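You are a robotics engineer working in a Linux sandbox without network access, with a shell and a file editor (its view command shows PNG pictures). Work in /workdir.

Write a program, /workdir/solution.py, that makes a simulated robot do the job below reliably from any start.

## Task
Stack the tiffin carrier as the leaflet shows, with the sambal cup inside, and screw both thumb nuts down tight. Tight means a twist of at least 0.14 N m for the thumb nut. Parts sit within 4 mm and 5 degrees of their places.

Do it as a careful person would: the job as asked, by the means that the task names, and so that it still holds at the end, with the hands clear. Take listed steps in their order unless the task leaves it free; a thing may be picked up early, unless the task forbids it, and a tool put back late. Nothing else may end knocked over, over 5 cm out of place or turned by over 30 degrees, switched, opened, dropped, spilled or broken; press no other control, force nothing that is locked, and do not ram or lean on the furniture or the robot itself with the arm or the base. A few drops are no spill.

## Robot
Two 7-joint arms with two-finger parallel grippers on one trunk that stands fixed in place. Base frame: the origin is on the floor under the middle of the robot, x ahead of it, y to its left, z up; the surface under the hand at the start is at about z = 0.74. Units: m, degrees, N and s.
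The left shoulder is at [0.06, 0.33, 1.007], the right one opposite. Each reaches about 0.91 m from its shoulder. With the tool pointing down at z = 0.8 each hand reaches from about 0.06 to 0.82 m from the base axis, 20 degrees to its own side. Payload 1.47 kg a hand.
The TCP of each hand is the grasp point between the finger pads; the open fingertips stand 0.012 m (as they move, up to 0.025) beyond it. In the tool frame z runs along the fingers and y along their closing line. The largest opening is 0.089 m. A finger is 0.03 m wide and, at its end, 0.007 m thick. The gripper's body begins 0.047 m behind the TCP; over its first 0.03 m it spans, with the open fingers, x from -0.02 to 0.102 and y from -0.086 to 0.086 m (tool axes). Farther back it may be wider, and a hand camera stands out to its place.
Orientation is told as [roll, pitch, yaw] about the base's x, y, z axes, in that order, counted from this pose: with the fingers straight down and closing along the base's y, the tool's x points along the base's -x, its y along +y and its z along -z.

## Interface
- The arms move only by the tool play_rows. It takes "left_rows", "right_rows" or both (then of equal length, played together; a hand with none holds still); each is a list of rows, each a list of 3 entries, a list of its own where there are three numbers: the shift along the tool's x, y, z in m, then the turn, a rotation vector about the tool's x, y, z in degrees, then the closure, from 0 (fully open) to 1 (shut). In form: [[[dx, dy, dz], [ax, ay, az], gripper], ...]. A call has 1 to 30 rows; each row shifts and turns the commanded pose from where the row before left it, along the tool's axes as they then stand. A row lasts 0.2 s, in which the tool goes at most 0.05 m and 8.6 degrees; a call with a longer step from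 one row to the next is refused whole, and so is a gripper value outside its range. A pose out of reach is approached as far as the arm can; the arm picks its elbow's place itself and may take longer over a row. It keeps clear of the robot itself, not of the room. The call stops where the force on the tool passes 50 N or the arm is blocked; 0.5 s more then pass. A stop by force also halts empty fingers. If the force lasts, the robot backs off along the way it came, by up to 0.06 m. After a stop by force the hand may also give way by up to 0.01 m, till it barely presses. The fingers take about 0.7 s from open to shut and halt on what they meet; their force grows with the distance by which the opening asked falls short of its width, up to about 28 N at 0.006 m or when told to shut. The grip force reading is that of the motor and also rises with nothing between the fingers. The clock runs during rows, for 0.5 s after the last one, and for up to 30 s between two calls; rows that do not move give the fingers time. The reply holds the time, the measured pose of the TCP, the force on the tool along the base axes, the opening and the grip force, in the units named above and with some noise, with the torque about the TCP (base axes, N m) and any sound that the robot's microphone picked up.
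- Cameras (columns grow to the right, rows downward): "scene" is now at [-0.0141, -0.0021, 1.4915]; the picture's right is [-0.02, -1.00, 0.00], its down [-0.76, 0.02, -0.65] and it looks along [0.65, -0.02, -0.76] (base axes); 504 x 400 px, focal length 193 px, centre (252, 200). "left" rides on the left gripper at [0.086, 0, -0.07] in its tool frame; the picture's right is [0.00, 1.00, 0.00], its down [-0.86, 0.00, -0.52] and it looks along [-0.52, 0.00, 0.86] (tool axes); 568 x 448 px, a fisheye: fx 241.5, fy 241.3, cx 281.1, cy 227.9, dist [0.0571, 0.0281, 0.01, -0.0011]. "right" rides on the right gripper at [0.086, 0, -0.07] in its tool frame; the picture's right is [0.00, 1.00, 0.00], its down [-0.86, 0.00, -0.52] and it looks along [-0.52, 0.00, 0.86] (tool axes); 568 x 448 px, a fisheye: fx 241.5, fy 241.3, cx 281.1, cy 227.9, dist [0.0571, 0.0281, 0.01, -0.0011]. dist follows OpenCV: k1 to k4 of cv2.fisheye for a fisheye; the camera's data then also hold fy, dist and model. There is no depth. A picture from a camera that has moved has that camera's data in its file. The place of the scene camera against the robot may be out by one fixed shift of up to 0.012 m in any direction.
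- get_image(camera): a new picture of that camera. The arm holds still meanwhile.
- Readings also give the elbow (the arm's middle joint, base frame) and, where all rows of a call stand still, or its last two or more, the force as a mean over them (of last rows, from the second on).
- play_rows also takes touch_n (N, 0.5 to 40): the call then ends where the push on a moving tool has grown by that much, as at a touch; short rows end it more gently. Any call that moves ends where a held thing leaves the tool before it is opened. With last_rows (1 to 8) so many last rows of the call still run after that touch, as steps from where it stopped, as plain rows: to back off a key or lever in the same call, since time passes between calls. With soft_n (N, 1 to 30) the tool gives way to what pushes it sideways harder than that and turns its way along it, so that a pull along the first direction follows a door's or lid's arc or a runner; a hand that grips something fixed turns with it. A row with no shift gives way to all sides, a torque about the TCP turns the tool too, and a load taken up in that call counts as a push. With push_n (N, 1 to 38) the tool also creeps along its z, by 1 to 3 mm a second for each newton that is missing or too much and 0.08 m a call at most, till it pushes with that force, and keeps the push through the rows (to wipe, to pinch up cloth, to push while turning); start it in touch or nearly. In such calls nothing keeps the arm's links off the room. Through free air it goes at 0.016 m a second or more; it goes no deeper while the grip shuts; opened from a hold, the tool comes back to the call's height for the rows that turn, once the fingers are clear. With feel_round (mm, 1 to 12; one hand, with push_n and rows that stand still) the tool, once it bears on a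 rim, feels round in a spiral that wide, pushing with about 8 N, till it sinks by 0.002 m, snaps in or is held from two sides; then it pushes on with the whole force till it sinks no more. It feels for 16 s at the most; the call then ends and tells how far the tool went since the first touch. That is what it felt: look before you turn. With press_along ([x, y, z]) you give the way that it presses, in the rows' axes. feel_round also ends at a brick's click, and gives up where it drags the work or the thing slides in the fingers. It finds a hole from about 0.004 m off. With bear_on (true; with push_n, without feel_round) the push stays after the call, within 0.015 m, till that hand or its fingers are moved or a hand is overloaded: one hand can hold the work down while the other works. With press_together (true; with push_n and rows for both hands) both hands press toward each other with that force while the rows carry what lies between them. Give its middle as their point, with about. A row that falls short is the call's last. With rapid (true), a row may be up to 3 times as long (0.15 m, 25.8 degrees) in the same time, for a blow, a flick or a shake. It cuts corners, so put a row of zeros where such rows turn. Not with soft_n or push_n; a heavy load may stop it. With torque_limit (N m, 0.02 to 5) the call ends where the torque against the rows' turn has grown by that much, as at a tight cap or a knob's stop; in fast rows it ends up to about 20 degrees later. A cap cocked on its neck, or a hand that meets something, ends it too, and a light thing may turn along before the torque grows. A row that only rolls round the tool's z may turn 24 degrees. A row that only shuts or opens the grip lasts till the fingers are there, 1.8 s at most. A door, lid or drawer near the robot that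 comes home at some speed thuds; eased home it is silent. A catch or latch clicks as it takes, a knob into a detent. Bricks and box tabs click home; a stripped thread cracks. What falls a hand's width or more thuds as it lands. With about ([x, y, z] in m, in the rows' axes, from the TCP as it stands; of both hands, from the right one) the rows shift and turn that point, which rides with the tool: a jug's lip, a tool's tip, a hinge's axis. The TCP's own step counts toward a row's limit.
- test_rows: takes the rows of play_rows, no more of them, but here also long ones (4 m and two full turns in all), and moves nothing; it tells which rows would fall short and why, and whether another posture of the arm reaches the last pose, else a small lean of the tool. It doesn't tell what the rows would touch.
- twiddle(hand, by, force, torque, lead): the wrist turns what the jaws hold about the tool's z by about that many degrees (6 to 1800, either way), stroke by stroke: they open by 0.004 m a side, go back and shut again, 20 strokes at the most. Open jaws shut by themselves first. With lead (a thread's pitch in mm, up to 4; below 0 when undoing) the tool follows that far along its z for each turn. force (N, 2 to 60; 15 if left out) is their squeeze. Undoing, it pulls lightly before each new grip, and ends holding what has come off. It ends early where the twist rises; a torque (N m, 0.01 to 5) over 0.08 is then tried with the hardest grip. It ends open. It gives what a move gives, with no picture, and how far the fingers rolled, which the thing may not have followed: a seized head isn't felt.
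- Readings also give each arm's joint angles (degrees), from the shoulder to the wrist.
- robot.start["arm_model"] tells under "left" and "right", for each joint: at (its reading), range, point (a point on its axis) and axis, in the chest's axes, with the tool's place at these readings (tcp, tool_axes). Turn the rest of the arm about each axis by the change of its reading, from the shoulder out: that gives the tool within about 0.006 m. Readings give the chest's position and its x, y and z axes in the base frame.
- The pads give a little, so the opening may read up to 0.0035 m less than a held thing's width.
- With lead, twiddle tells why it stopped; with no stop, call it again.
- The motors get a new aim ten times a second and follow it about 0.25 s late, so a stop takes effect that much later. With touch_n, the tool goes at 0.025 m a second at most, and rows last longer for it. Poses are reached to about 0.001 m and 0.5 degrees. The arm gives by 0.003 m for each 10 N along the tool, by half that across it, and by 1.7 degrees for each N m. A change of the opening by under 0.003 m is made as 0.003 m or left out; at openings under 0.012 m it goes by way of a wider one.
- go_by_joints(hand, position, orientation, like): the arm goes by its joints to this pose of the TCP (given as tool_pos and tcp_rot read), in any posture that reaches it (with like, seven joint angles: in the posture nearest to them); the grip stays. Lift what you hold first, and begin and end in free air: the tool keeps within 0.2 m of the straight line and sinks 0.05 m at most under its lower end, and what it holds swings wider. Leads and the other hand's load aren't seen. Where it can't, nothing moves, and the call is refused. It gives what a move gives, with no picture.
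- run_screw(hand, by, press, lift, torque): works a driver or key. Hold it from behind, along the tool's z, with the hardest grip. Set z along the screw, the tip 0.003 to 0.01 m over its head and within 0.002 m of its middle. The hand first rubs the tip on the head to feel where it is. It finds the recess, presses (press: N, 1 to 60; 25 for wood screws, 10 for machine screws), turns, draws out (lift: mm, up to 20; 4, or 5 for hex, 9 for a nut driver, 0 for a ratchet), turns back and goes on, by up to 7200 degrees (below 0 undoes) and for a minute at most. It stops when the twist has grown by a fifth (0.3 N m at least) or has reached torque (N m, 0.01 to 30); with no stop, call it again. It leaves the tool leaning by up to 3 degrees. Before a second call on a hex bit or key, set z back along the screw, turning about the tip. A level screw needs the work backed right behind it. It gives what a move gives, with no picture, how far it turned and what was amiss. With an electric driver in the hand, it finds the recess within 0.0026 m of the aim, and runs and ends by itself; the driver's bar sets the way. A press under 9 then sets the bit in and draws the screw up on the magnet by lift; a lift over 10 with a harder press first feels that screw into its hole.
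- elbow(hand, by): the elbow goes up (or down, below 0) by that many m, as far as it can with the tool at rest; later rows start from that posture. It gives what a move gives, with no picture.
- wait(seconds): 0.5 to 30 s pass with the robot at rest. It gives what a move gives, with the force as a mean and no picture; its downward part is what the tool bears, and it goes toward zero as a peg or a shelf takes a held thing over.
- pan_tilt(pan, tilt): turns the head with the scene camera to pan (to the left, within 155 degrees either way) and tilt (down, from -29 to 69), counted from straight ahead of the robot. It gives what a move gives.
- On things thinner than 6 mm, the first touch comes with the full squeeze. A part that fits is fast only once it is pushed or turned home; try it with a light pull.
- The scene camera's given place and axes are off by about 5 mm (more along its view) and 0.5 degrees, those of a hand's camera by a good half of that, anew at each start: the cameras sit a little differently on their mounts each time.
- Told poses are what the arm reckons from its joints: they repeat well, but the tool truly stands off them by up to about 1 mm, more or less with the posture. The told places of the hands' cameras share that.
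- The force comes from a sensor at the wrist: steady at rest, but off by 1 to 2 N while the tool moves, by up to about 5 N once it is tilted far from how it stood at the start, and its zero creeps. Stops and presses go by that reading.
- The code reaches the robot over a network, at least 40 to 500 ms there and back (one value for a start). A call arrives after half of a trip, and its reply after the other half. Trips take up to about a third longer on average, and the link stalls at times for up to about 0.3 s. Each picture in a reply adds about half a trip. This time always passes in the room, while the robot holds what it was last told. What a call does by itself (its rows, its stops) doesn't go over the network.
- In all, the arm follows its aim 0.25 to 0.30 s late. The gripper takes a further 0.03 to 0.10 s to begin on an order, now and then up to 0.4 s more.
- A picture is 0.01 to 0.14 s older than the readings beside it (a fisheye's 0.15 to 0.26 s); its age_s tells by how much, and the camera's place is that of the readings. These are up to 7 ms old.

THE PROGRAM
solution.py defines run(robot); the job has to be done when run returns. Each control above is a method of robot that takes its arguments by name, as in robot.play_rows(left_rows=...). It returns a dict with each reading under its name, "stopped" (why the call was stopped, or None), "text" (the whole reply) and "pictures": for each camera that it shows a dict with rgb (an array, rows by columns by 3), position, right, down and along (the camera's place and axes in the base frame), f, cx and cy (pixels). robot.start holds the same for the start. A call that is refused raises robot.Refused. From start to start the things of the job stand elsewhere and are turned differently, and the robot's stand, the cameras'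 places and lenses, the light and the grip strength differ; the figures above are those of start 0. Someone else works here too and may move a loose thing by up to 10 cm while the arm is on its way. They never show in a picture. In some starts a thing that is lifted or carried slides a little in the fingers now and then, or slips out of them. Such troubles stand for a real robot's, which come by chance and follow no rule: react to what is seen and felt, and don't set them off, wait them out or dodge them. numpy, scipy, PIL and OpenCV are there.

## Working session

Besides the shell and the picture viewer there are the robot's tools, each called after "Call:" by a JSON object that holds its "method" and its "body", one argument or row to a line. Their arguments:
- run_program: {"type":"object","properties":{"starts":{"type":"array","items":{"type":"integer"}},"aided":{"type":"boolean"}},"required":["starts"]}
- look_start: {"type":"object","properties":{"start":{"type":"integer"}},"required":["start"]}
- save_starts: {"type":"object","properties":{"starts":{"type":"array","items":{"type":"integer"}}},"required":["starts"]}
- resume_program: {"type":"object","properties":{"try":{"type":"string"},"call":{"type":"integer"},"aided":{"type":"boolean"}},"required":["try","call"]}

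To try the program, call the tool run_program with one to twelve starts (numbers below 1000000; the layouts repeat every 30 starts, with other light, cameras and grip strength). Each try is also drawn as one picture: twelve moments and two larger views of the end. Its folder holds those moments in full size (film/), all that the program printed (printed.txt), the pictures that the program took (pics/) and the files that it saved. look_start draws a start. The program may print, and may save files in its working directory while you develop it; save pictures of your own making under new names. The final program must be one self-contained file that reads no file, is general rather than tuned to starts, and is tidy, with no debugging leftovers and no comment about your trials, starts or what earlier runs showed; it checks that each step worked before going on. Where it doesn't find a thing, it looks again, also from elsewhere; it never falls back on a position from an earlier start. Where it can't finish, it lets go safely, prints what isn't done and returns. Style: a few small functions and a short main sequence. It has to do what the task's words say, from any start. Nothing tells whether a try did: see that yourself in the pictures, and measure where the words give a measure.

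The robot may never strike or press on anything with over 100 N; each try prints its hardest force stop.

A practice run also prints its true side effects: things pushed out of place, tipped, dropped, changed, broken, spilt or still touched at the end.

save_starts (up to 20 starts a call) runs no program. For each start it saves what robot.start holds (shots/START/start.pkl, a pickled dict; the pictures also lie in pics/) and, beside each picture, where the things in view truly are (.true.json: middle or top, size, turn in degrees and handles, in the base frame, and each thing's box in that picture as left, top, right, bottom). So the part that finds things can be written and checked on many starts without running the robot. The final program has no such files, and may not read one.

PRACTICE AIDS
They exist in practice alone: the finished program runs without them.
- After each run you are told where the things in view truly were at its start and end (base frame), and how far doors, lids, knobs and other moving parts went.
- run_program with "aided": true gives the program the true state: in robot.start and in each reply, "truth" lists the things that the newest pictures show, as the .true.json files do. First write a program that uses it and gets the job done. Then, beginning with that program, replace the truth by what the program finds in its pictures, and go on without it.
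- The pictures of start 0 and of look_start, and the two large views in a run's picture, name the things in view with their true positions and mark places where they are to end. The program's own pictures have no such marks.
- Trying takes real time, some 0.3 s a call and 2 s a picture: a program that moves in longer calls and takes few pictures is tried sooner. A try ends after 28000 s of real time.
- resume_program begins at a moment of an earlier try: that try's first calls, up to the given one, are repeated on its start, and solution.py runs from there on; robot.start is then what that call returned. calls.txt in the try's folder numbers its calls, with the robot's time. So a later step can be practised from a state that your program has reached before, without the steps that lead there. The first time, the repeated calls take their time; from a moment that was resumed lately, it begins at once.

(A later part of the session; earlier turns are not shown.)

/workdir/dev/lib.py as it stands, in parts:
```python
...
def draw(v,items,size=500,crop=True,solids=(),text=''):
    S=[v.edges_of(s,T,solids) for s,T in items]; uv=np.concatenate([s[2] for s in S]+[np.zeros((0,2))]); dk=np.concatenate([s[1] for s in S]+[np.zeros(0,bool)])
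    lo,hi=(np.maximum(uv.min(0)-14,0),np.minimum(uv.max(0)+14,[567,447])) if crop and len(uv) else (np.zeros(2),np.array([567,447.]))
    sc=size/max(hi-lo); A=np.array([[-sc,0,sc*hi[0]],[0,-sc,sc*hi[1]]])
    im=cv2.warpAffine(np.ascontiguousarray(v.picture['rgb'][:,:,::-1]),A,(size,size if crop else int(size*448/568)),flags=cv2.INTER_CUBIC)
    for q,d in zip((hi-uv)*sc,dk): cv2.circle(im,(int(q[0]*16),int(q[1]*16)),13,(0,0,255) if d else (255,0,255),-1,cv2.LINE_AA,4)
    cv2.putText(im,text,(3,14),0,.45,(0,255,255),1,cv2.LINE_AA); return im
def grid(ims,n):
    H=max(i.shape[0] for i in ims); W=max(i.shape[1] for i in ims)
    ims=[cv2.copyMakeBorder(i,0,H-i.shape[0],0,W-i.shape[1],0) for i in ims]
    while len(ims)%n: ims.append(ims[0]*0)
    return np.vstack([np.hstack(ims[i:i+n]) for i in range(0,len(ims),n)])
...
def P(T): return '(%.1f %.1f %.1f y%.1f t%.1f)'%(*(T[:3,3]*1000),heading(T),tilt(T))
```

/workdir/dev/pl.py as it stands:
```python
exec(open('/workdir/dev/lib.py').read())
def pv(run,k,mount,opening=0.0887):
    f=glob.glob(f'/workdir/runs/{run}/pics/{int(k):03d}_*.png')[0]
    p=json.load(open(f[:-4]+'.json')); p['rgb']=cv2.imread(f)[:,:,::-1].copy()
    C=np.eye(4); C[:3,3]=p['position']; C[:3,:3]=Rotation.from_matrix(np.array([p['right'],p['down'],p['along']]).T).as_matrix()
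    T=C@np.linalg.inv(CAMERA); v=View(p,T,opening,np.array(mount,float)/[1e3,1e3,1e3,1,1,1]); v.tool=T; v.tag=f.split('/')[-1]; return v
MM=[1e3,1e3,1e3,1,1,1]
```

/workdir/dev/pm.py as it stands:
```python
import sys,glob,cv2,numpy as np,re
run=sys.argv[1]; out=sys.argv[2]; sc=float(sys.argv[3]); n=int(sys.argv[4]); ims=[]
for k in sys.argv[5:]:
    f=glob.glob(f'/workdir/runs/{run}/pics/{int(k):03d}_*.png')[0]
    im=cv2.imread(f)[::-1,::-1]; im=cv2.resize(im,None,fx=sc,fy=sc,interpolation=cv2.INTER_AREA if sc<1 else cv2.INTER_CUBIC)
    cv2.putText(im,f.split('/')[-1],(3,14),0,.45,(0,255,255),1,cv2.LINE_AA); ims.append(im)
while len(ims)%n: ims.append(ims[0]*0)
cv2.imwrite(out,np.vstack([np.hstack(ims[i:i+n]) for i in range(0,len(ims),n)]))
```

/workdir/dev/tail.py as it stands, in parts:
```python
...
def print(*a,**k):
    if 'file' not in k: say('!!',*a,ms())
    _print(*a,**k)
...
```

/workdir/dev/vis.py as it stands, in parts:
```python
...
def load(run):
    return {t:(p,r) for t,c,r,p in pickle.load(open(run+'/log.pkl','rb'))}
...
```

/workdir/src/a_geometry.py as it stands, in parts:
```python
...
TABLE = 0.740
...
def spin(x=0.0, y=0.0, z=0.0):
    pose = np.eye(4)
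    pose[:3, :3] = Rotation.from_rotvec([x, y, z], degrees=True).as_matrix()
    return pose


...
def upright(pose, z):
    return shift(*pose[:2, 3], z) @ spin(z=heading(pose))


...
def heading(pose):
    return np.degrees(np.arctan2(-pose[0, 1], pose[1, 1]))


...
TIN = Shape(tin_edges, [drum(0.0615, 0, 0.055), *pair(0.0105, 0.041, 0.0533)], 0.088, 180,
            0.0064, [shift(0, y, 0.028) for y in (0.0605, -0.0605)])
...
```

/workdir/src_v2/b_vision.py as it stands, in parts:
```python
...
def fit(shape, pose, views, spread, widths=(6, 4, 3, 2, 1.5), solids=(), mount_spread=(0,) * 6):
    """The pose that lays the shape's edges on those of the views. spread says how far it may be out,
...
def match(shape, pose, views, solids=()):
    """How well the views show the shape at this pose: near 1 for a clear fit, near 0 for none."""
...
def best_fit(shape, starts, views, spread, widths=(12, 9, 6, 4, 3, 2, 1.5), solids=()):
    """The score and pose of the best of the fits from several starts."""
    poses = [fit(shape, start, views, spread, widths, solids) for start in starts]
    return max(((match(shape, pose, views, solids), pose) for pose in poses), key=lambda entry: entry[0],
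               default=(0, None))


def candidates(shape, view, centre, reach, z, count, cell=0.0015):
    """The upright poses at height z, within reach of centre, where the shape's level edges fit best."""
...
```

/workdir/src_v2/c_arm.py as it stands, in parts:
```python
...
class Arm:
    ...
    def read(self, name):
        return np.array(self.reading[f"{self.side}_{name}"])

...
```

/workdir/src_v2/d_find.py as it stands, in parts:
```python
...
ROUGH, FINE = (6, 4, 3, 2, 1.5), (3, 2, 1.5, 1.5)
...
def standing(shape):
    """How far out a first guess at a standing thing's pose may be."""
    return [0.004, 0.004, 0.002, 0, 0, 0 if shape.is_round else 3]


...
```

```bash
cd /workdir && python3 - <<'E'
import glob,json,numpy as np
for s in (1036,1044):
    fs=sorted(glob.glob(f'runs/044_start{s}/pics/*.json'),key=lambda f:int(f.split('/')[-1].split('_')[0]))
    o=[]
    for f in fs:
        p=json.load(open(f)); o.append('%s%s(%.0f)'%(f.split('/')[-1].split('_')[0],f.split('_')[-1][0],p['position'][2]*100))
    print(s,' '.join(o)); print()
E
sed -n 60,110p runs/044_start1036/calls.txt | tr '\n' ';'
```

```text
1036 000l(111) 000s(150) 000r(117) 005l(115) 010r(115) 014l(115) 019r(115) 023r(110) 027r(105) 051l(108) 055l(108) 058l(108) 064r(108) 068r(108) 071r(108) 075r(109) 079r(93) 090r(90) 096r(106) 111r(108) 114r(108) 120l(108) 123l(108) 127l(110) 131l(93) 141l(90) 146l(105) 160l(108) 163l(108) 166l(110) 171l(93) 180l(90) 186l(105) 199l(108) 202l(108) 206l(110) 210l(92) 219l(89) 225l(104) 240l(108) 243l(108) 249r(108) 252r(108) 255r(110) 259r(92) 268r(89) 273r(105) 286r(108) 289r(108) 292r(110) 297r(93) 306r(90) 311r(109) 322r(108) 325r(108) 330l(108) 333l(108) 337l(110) 341l(91) 350l(87) 355l(107) 366l(108) 369l(108) 373l(108) 376l(108) 405l(108) 408l(108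) 412l(108) 416l(108) 419l(110) 423l(90) 432l(87) 437l(107) 449l(108) 452l(108) 456l(108) 459l(108) 484l(108) 487l(108)

1044 000l(116) 000s(150) 000r(111) 005l(115) 010r(115) 014l(115) 019r(115) 024l(110) 029l(105) 053l(108) 057l(108) 061l(108) 067r(108) 071r(108) 074r(108) 078r(110) 082r(93) 093r(90) 099r(105) 114r(108) 117r(108) 123l(108) 126l(108) 130l(110) 134l(93) 144l(90) 150l(105) 160l(105) 169l(105) 178l(105) 188l(105) 197l(105) 206l(105) 221l(108) 224l(108) 228l(110) 232l(93) 242l(90) 247l(106) 256l(105) 265l(105) 275l(105) 284l(105) 293l(105) 302l(105) 314l(108) 317l(108) 320l(110) 325l(92) 333l(89) 338l(104) 353l(108) 356l(108) 362r(108) 365r(108) 368r(110) 372r(92) 382r(89) 387r(105) 399r(108) 403r(108) 406r(110) 410r(93) 419r(89) 425r(109) 436r(108) 439r(108) 445l(108) 448l(108) 451l(110) 455l(90) 463l(87) 469l(107) 478l(107) 486l(107) 494l(107) 504l(107) 513l(107) 522l(107) 532l(107) 541l(107) 549l(107) 558l(107) 567l(107) 580l(108) 583l(108) 587l(108) 590l(108) 614l(108) 617l(108) 621l(108) 624l(108) 627l(109) 631l(90) 640l(87) 645l(107) 653l(107) 664l(108) 667l(108) 671l(108) 675l(108) 702l(108) 705l(108)

60 149.0 s go_by_joints;61 150.1 s wait;62 150.1 s get_image;63 151.9 s go_by_joints;64 153.5 s play_rows;65 154.5 s wait;66 154.6 s get_image;67 156.9 s play_rows;68 158.6 s play_rows;69 159.6 s wait;70 160.4 s play_rows;71 162.6 s play_rows;72 163.6 s play_rows;73 164.6 s play_rows;74 165.6 s wait;75 165.7 s get_image;76 168.4 s play_rows;77 173.0 s play_rows;78 174.0 s play_rows;79 175.0 s wait;80 175.1 s get_image;81 177.1 s play_rows;82 178.2 s wait;83 178.9 s play_rows;84 185.6 s play_rows;85 187.6 s play_rows;86 188.6 s play_rows;87 191.0 s play_rows;88 192.2 s play_rows;89 193.2 s play_rows;90 194.7 s go_by_joints;91 195.7 s play_rows;92 196.7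 s wait;93 196.8 s get_image;94 199.9 s play_rows;95 201.0 s wait;96 201.0 s get_image;97 205.3 s go_by_joints;98 207.8 s go_by_joints;99 209.4 s play_rows;100 210.4 s wait;101 210.5 s get_image;102 213.6 s play_rows;103 214.7 s wait;104 214.8 s get_image;105 219.3 s go_by_joints;106 220.4 s wait;107 220.5 s get_image;108 222.1 s go_by_joints;109 223.7 s play_rows;110 224.8 s wait;
```

View /workdir/runs/044_start1036/film.png

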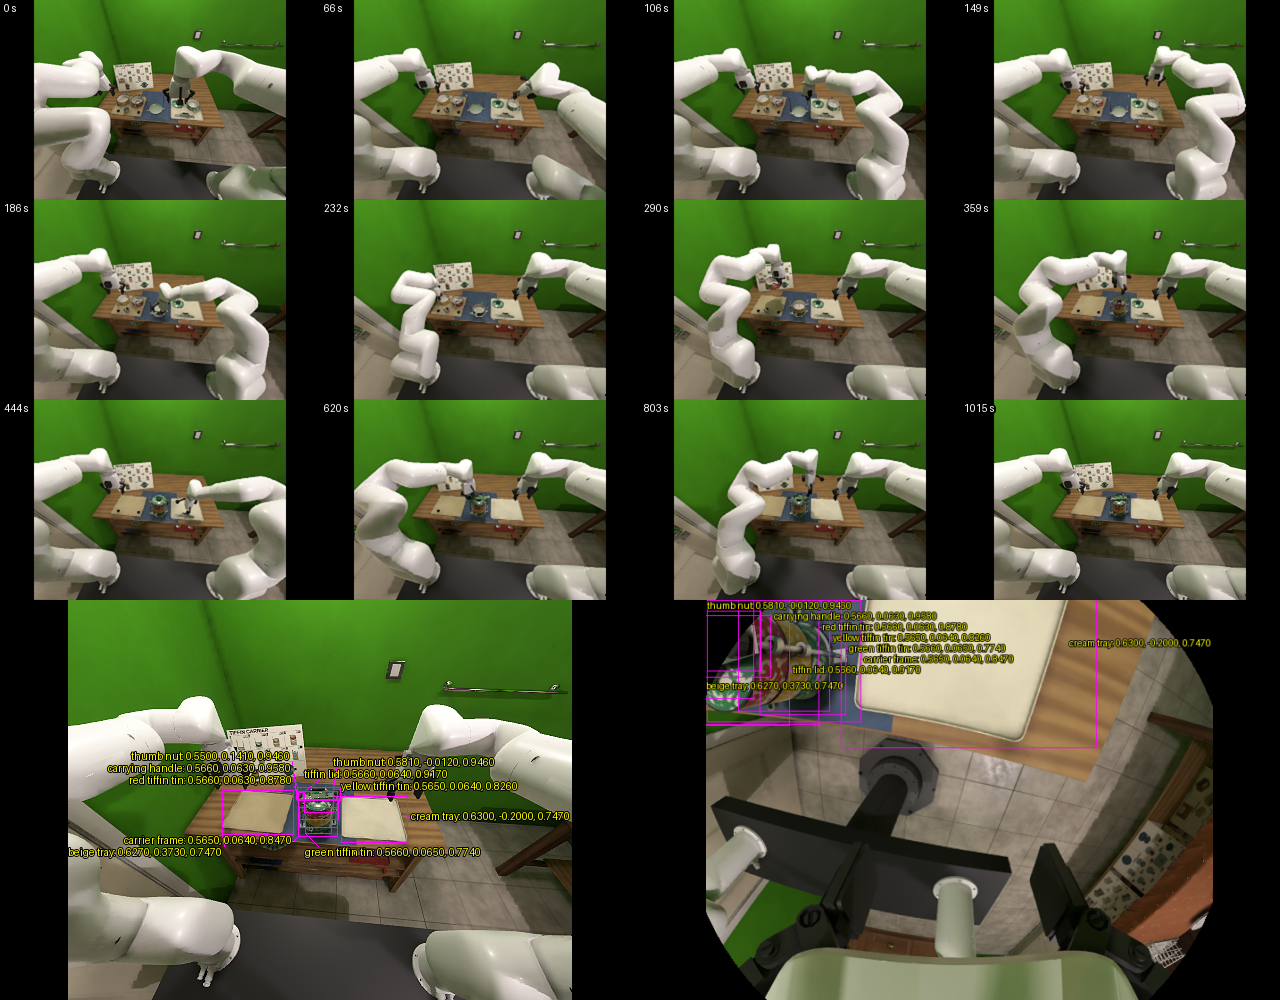

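```bash
cd /workdir && python3 dev/pm.py 044_start1036 /tmp/a.png 0.75 3 10 19 75 79 90 96 111 114 120
```

```text
(no output)
```

View /tmp/a.png

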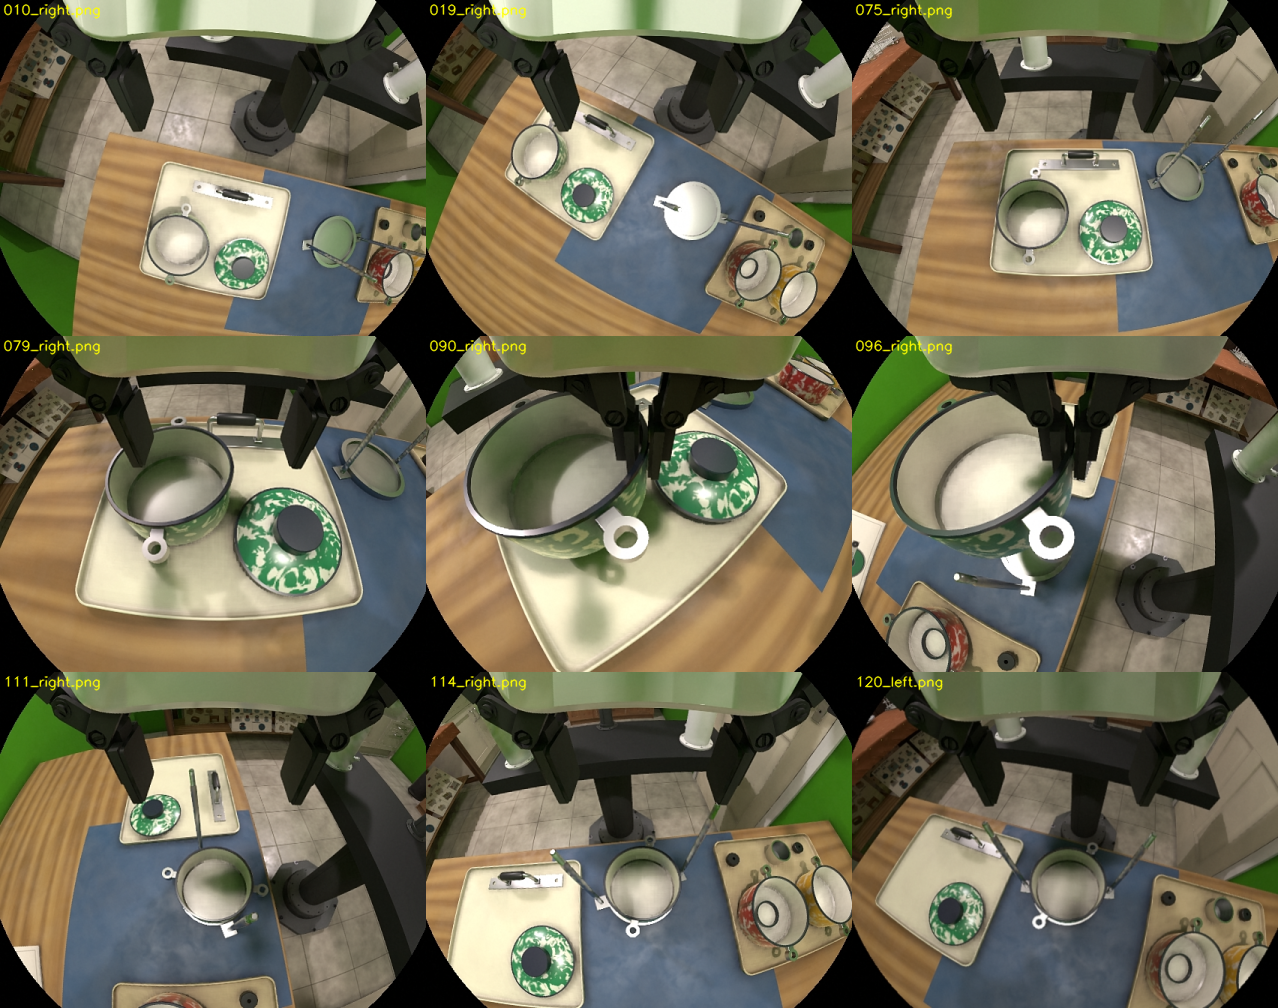

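```bash
cd /workdir && cat > dev/t50.py <<'E'
exec(open('/workdir/dev/pl.py').read())
for f in 'c_arm','d_find','e_task': exec(open(f'/workdir/src/{f}.py').read())
ims=[]
for k in (75,79):
    v=pv('044_start1036',k,[0]*6)
    C=candidates(TIN,v,np.array([.66,-.268]),0.02,TABLE+0.002,3)
    for c in C:
        s,p=best_fit(TIN,[c],[v],standing(TIN),ROUGH); print(k,P(c),P(p),round(s,2))
    s,p=best_fit(TIN,C,[v],standing(TIN),ROUGH)
    ims.append(draw(v,[(TIN,p)]))
    print([(y,round(float(match(TIN,fit(TIN,upright(p,p[2,3])@spin(z=y-heading(p)),[v],standing(TIN),ROUGH),[v])),2)) for y in range(-90,90,6)])
cv2.imwrite('/tmp/a.png',grid(ims,2))
E
python3 dev/t50.py
```

```text
75 (660.0 -268.0 742.0 y-0.0 t0.0) (660.4 -267.9 744.3 y-0.2 t0.0) 0.8
[(-90, 0.58), (-84, 0.57), (-78, 0.55), (-72, 0.56), (-66, 0.56), (-60, 0.55), (-54, 0.53), (-48, 0.56), (-42, 0.57), (-36, 0.59), (-30, 0.57), (-24, 0.6), (-18, 0.61), (-12, 0.57), (-6, 0.64), (0, 0.8), (6, 0.62), (12, 0.55), (18, 0.54), (24, 0.57), (30, 0.58), (36, 0.58), (42, 0.55), (48, 0.56), (54, 0.53), (60, 0.55), (66, 0.57), (72, 0.58), (78, 0.57), (84, 0.58)]
79 (640.5 -251.5 742.0 y81.0 t0.0) (640.0 -251.2 742.7 y80.9 t0.0) 0.1
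79 (657.0 -256.0 742.0 y12.0 t0.0) (654.9 -257.4 742.4 y12.7 t0.0) 0.08
[(-90, 0.31), (-84, 0.11), (-78, 0.25), (-72, 0.17), (-66, 0.05), (-60, 0.04), (-54, 0.12), (-48, 0.04), (-42, 0.34), (-36, 0.27), (-30, 0.23), (-24, 0.15), (-18, 0.19), (-12, 0.07), (-6, 0.01), (0, 0.09), (6, 0.08), (12, 0.05), (18, 0.16), (24, 0.2), (30, 0.36), (36, 0.3), (42, 0.37), (48, 0.34), (54, 0.39), (60, 0.44), (66, 0.17), (72, 0.07), (78, 0.08), (84, 0.1)]
```

View /tmp/a.png

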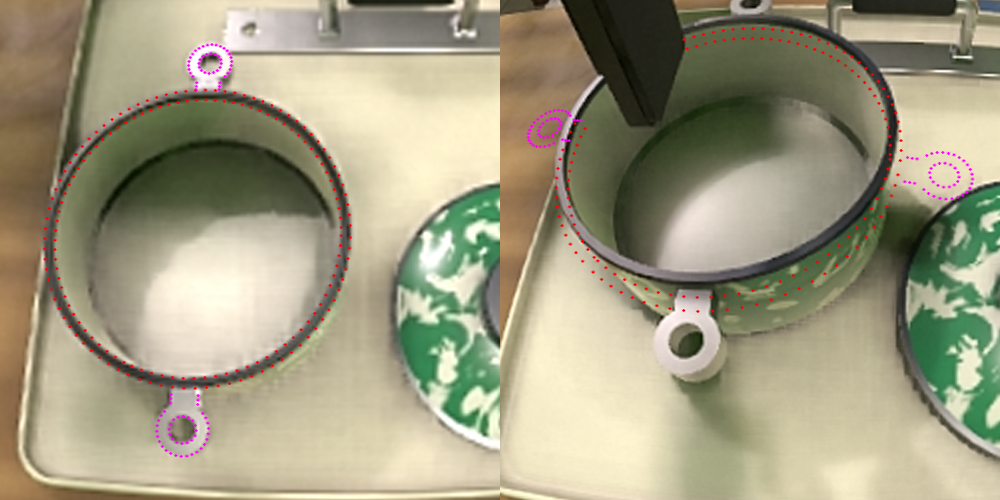

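```bash
cd /workdir; ls; ls src dev | head -120; wc -l src/*.py; cat src/d_find.py
```

```text
dev
pics
runs
shots
solution.py
src
src_v1
src_v2
start0
view
dev:
base.py
cases.py
det.pkl
det2.pkl
drop.py
drop2.py
e1.py
e2.py
e3.py
e4.py
e5.py
e6.py
e7.py
e8.py
e9.py
e_common.py
final_v1.py
final_v2.py
full.py
handle.pkl
harness.py
hue.pkl
inject.py
kin.py
lib.py
m1.py
m2.py
m3.py
m4.py
mk.sh
mkres.py
montage.py
nutdata.pkl
nutdata.py
par1.pkl
par2.pkl
pl.py
pm.py
res262.py
showlog.py
sl.py
state.py
stop_handle.py
sum.sh
t1.py
t10.py
t11.py
t12.py
t13.py
t14.py
t15.py
t16.py
t17.py
t18.py
t19.py
t2.py
t20.py
t21.py
t22.py
t23.py
t24.py
t25.py
t26.py
t27.py
t28.py
t29.py
t3.py
t30.py
t31.py
t32.py
t33.py
t34.py
t35.py
t36.py
t37.py
t38.py
t39.py
t4.py
t40.py
t41.py
t42.py
t43.py
t44.py
t45.py
t46.py
t47.py
t48.py
t49.py
t5.py
t50.py
t6.py
t6b.py
t7.py
t8.py
t9.py
tail.py
topple.py
truth.py
vis.py

src:
a_geometry.py
b_vision.py
c_arm.py
d_find.py
e_task.py
  310 src/a_geometry.py
  165 src/b_vision.py
  131 src/c_arm.py
  230 src/d_find.py
  292 src/e_task.py
 1128 total


# ---------------------------------------------------------------- finding

SURE, CLEAR, FAINT, BARE = 0.50, 0.38, 0.28, 0.20
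LOOKOUTS = [(0.54, 0.22), (0.62, 0.12), (0.62, 0.40), (0.50, 0.36), (0.68, 0.28)]
ROUGH, FINE = (6, 4, 3, 2, 1.5), (3, 2, 1.5, 1.5)


class Bench:
    """The arms, the things in the leaflet's order, and the parts that are on the frame so far."""

    def __init__(self, robot):
        self.robot, self.arms = robot, [Arm(robot, "left"), Arm(robot, "right")]
        self.frame = Thing("frame", FRAME)
        self.trays = [Thing("tray", TRAY), Thing("tray", TRAY)]
        self.handle = Thing("handle", HANDLE, (0, 0, 0.1927), 0.220)
        self.parts = [Thing("green tin", TIN, (0, 0, 0.005), 0.178),
                      Thing("yellow tin", TIN, (0, 0, 0.057), 0.178),
                      Thing("red tin", TIN, (0, 0, 0.109), 0.178),
                      Thing("sambal cup", CUP, (0, 0, 0.117), 0.175),
                      Thing("lid", LID, (0, 0, 0.161), 0.185),
                      self.handle]
        self.nuts = [Thing("first thumb nut", NUT, (ROD_X, 0, 0.204), 0.219),
                     Thing("second thumb nut", NUT, (-ROD_X, 0, 0.204), 0.219)]
        self.stacked, self.tightened = [], []
        self.measured, self.lookouts = None, itertools.cycle(LOOKOUTS)

    def loose(self):
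        return [part for part in self.parts + self.nuts if part not in self.stacked]

    def others(self, thing):
        things = [self.frame] + self.trays + self.loose()
        return [other for other in things if other is not thing and other.pose is not None]

    def solids_round(self, thing):
        return [planes for other in self.others(thing) for planes in other.solids()]

    def seat(self, part):
        return self.frame.pose @ shift(*part.seat)

    def nearest_tray(self, thing):
        trays = [tray for tray in self.trays if tray.pose is not None]
        return min(trays, key=lambda tray: apart(tray.pose, thing.pose), default=None)

    def lane(self):
        """The line between the two arms' sides of the table."""
        return 0.0 if self.frame.pose is None else self.frame.pose[1, 3]

    def arm_for(self, thing):
        return self.arms[int(thing.pose[1, 3] < self.lane())]

    def make_way(self, arm):
        """Parks the other arm beside the frame."""
        for other in self.arms:
            _, y, z = other.pose()[:3, 3]
            if other is not arm and ((y - self.lane()) * other.sign < 0.28 or z < CRUISE - 0.01):
                other.travel(other.over((0.48, self.lane() + 0.30 * other.sign, CRUISE + 0.025)))


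def standing(shape):
    """How far out a first guess at a standing thing's pose may be."""
    return [0.004, 0.004, 0.002, 0, 0, 0 if shape.is_round else 3]


def sightings(shape, view, centre):
    """The scores and poses of all that looks like the shape standing on the table."""
    for start in candidates(shape, view, centre, 0.33, TABLE + 0.002, 12):
        score, pose = best_fit(shape, [start], [view], standing(shape), ROUGH)
        yield score * min(1, view.shows(carry(pose, shape.points())).mean() / 0.8), shape, pose


def allot(bench, things, seen, least):
    """Gives the clearest sightings to the things, the large ones first, so that no two overlap."""
    for thing in things:
        thing.shape, thing.pose = thing.forms()[0], None
    for score, shape, pose in sorted(seen, key=lambda entry: (entry[1].is_large, entry[0]), reverse=True):
        thing = next((thing for thing in things if shape in thing.forms() and thing.pose is None), None)
        if thing and score > (SURE if shape is FALLEN else least):
            thing.shape, thing.pose = shape, pose
            if any(thing.covers(other) or other.covers(thing) for other in bench.others(thing)):
                thing.shape, thing.pose = thing.forms()[0], None


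def wall_hue(bench, tin, views):
    """The hue of a tin's wall, in which the most colourful spots count most; nan if too little of it shows."""
    wall = np.concatenate([circle(0.0618, z)[:, 0] for z in (0.02, 0.028, 0.036, 0.044)])
    solids = bench.solids_round(None) + moved([drum(0.066, 0.052, 0.058)], tin.pose)
    colours = np.concatenate([view.colours(carry(tin.pose, wall), solids) for view in views])
    tints = colours @ np.exp(2j * np.pi * np.arange(3) / 3) / (colours.max(1) + 1)
    return np.angle((tints * abs(tints) ** 2).sum(), deg=True) if len(tints) >= 100 else np.nan


def sort_tins(bench, tins, views):
    """Deals the tins' poses out by colour, from green to red; unless the colours differ clearly, none is found."""
    hues = np.array([np.nan if tin.pose is None else wall_hue(bench, tin, views) for tin in tins])
    distinct = (np.diff(np.sort(hues)) > 10).all()
    for tin, pose in zip(tins, [tins[index].pose for index in np.argsort(-hues)]):
        tin.pose = pose if distinct else None


def search(bench, wanted):
    """Looks down with both hands, from one place after another, until the things and the trays are found."""
    things, views, seen, frame = wanted + bench.trays, [], [], bench.frame
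    before = {thing: thing.pose for thing in things + [frame]}
    for least in np.linspace(SURE, FAINT, len(LOOKOUTS)):
        x, aside = next(bench.lookouts)
        for arm in bench.arms:
            y = bench.lane() + aside * arm.sign
            bench.make_way(arm)
            arm.travel(arm.over((x, y, TABLE + 0.41)) @ spin(y=22) @ shift(*-CAMERA[:3, 3]))
            views.append(arm.look())
            for shape in {shape for thing in things for shape in thing.forms()}:
                seen += sightings(shape, views[-1], (0.56, y))
        allot(bench, things, seen, least)
        sort_tins(bench, [thing for thing in wanted if thing.shape is TIN], views)
        missing = [thing for thing in things if thing.pose is None]
        for thing in missing:
            thing.pose = before[thing]
        if before[frame] is not None and abs(wrap(heading(frame.pose) - heading(before[frame]))) > 90:
            frame.pose = frame.pose @ spin(z=180)
        if not missing:
            break
    if set(missing) & set(wanted):
        raise Failed("cannot find the " + ", ".join(thing.name for thing in missing))


def recognise(bench, thing, view, reach, least):
    """Corrects the pose of a standing thing, which has to show near where it was, and returns its score."""
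    shape = thing.shape
    starts = candidates(shape, view, thing.pose[:2, 3], reach, TABLE + 0.002, 3)
    score, pose = best_fit(shape, starts, [view], standing(shape), ROUGH, bench.solids_round(thing))
    if score < least:
        raise Failed(f"the {thing.name} is not where it was seen")
    turn = 0 if shape.is_round else wrap(heading(pose) - heading(thing.pose), shape.period)
    thing.pose = shift(*pose[:3, 3]) @ spin(z=heading(thing.pose) + turn)
    return score


def stand_on_ground(bench, part, view):
    """Measures the nearest tray, and the part again at the height of what it stands on."""
    tray = bench.nearest_tray(part)
    if tray is None:
        return
    tray.pose = fit(TRAY, upright(tray.pose, TABLE), [view], [0.004, 0.004, 0, 0, 0, 1], (9, 6, 4, 3, 2),
                    bench.solids_round(tray))
    inside = (abs(step_between(tray.pose, part.pose)[:2]) < TRAY_HALF).all()
    pose = upright(part.pose, TABLE + TRAY_FLOOR * inside)
    if part.shape.is_round:
        pose = spin_about(pose, wrap(heading(tray.pose) - heading(pose), ROUND))
    part.pose = fit(part.shape, pose, [view], np.multiply(standing(part.shape), [1, 1, 0, 0, 0, 1]), ROUGH,
                    bench.solids_round(part))


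def look_again(bench, arm, thing):
    """Measures a thing from where the hand is. A large part that has dropped may lean on a tray's rim."""
    view, shape, before = arm.look(), thing.shape, thing.pose
    if thing is bench.frame:
        return recognise(bench, thing, view, 0.02, FAINT)
    level = recognise(bench, thing, view, 0.02, BARE)
    stand_on_ground(bench, thing, view)
    tips = [upright(thing.pose, TABLE + 0.01) @ spin(x, y) for x, y in ((6, 0), (-6, 0), (0, 6), (0, -6))]
    leaning, pose = best_fit(shape, [before] + tips if shape.is_large else [], [view],
                             np.add(standing(shape), [0, 0, 0.002, 3, 3, 0]), (9, *ROUGH), bench.solids_round(thing))
    if max(level, leaning) < CLEAR:
        raise Failed(f"the {thing.name} does not show clearly")
    if leaning > level + 0.1:
        thing.pose = pose


def look_round(bench, arm, spot, twists):
    """Views from above the spot with the hand turned to each of the twists."""
    bench.make_way(arm)
    if abs(twists[-1] - arm.twist(arm.pose())) < abs(twists[0] - arm.twist(arm.pose())):
        twists = twists[::-1]
    views = []
    for twist in twists:
        pose = arm.within_reach(arm.over((*spot[:2, 3], TABLE + 0.27), twist))
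        (arm.move if views else arm.travel)(pose)
        views.append(arm.look())
    return views


def calibrate(bench, arm):
    """Works out how the camera really sits on the hand, from three views of the frame."""
    frame, views, places = bench.frame, look_round(bench, arm, bench.frame.pose, (-90, 0, 90)), []
    for view in views:
        recognise(bench, frame, view, 0.04, FAINT)
        places.append(fit(FRAME, frame.pose, [view], [0.005, 0.005, 0.006, 0, 0, 3])[:3, 3] - [0, 0, TABLE])
    causes = np.concatenate([np.c_[np.eye(3)[:, :2], -view.camera()[:3, :3]] for view in views])
    x, y, *offset = np.linalg.lstsq(causes, np.concatenate(places), rcond=None)[0]
    arm.mount[:3] += offset
    frame.pose = fit(FRAME, shift(x, y, TABLE) @ spin(z=heading(frame.pose)), views,
                     [0.004, 0.004, 0.0005, 0, 0, 2], (10, 8, 6, 5, 4, 3, 2, 1.5), mount_spread=[0.003] * 3 + [0.5] * 3)
    if match(FRAME, frame.pose, views) < CLEAR:
        arm.mount[:] = 0
        raise Failed("the views of the frame do not agree")
    bench.measured = (arm, 0)


def inspect(bench, arm, part):
    """Measures the carrier from above the part's seat, as a whole and then by its rods; the part may be missing."""
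    frame, others, bench.measured = bench.frame, [other for other in bench.stacked if other is not part], None
    for lost in (False, True):
        if lost:
            search(bench, [frame])
        views = look_round(bench, arm, bench.seat(part), (-45, 45))
        starts = [upright(frame.pose, TABLE) @ spin(z=yaw) for yaw in (0, -5, 5, -10, 10)]
        fits = [(*best_fit(shape, starts, views, [0.005, 0.005, 0, 0, 0, 3]), shape)
                for shape in (assembly(others), assembly(others + [part]))]
        score, pose, shape = max(fits, key=lambda entry: entry[0])
        if score > (BARE if lost else FAINT):
            frame.pose = fit(FRAME, pose, views, [0.001, 0.001, 0, 0, 0, 0.7], FINE, moved(shape.solids, pose))
            bench.measured = (arm, part.seat[0])
            return views
    raise Failed("the carrier is not where it was seen")


def check_seated(bench, arm, part, least=FAINT):
    """Counts the part as stacked if it shows in its seat; a nut may lean on its rod until it is turned."""
    views, seat = inspect(bench, arm, part), bench.seat(part)
    lean = 30 if part.shape is NUT and part not in bench.stacked else 4
    spread = [0.003, 0.003, 0.004, lean / 2, lean / 2, 0 if part.shape.is_round else 2]
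    score, pose = best_fit(part.shape, [seat], views, spread, ROUGH)
    if score < least or apart(pose, seat) > 0.004 or not -0.007 < (pose - seat)[2, 3] < 0.004 or tilt(pose) > lean:
        raise Failed(f"the {part.name} does not sit in its place")
    part.pose = pose
    if part not in bench.stacked:
        bench.stacked.append(part)
        bench.frame.shape = assembly(bench.stacked)
```

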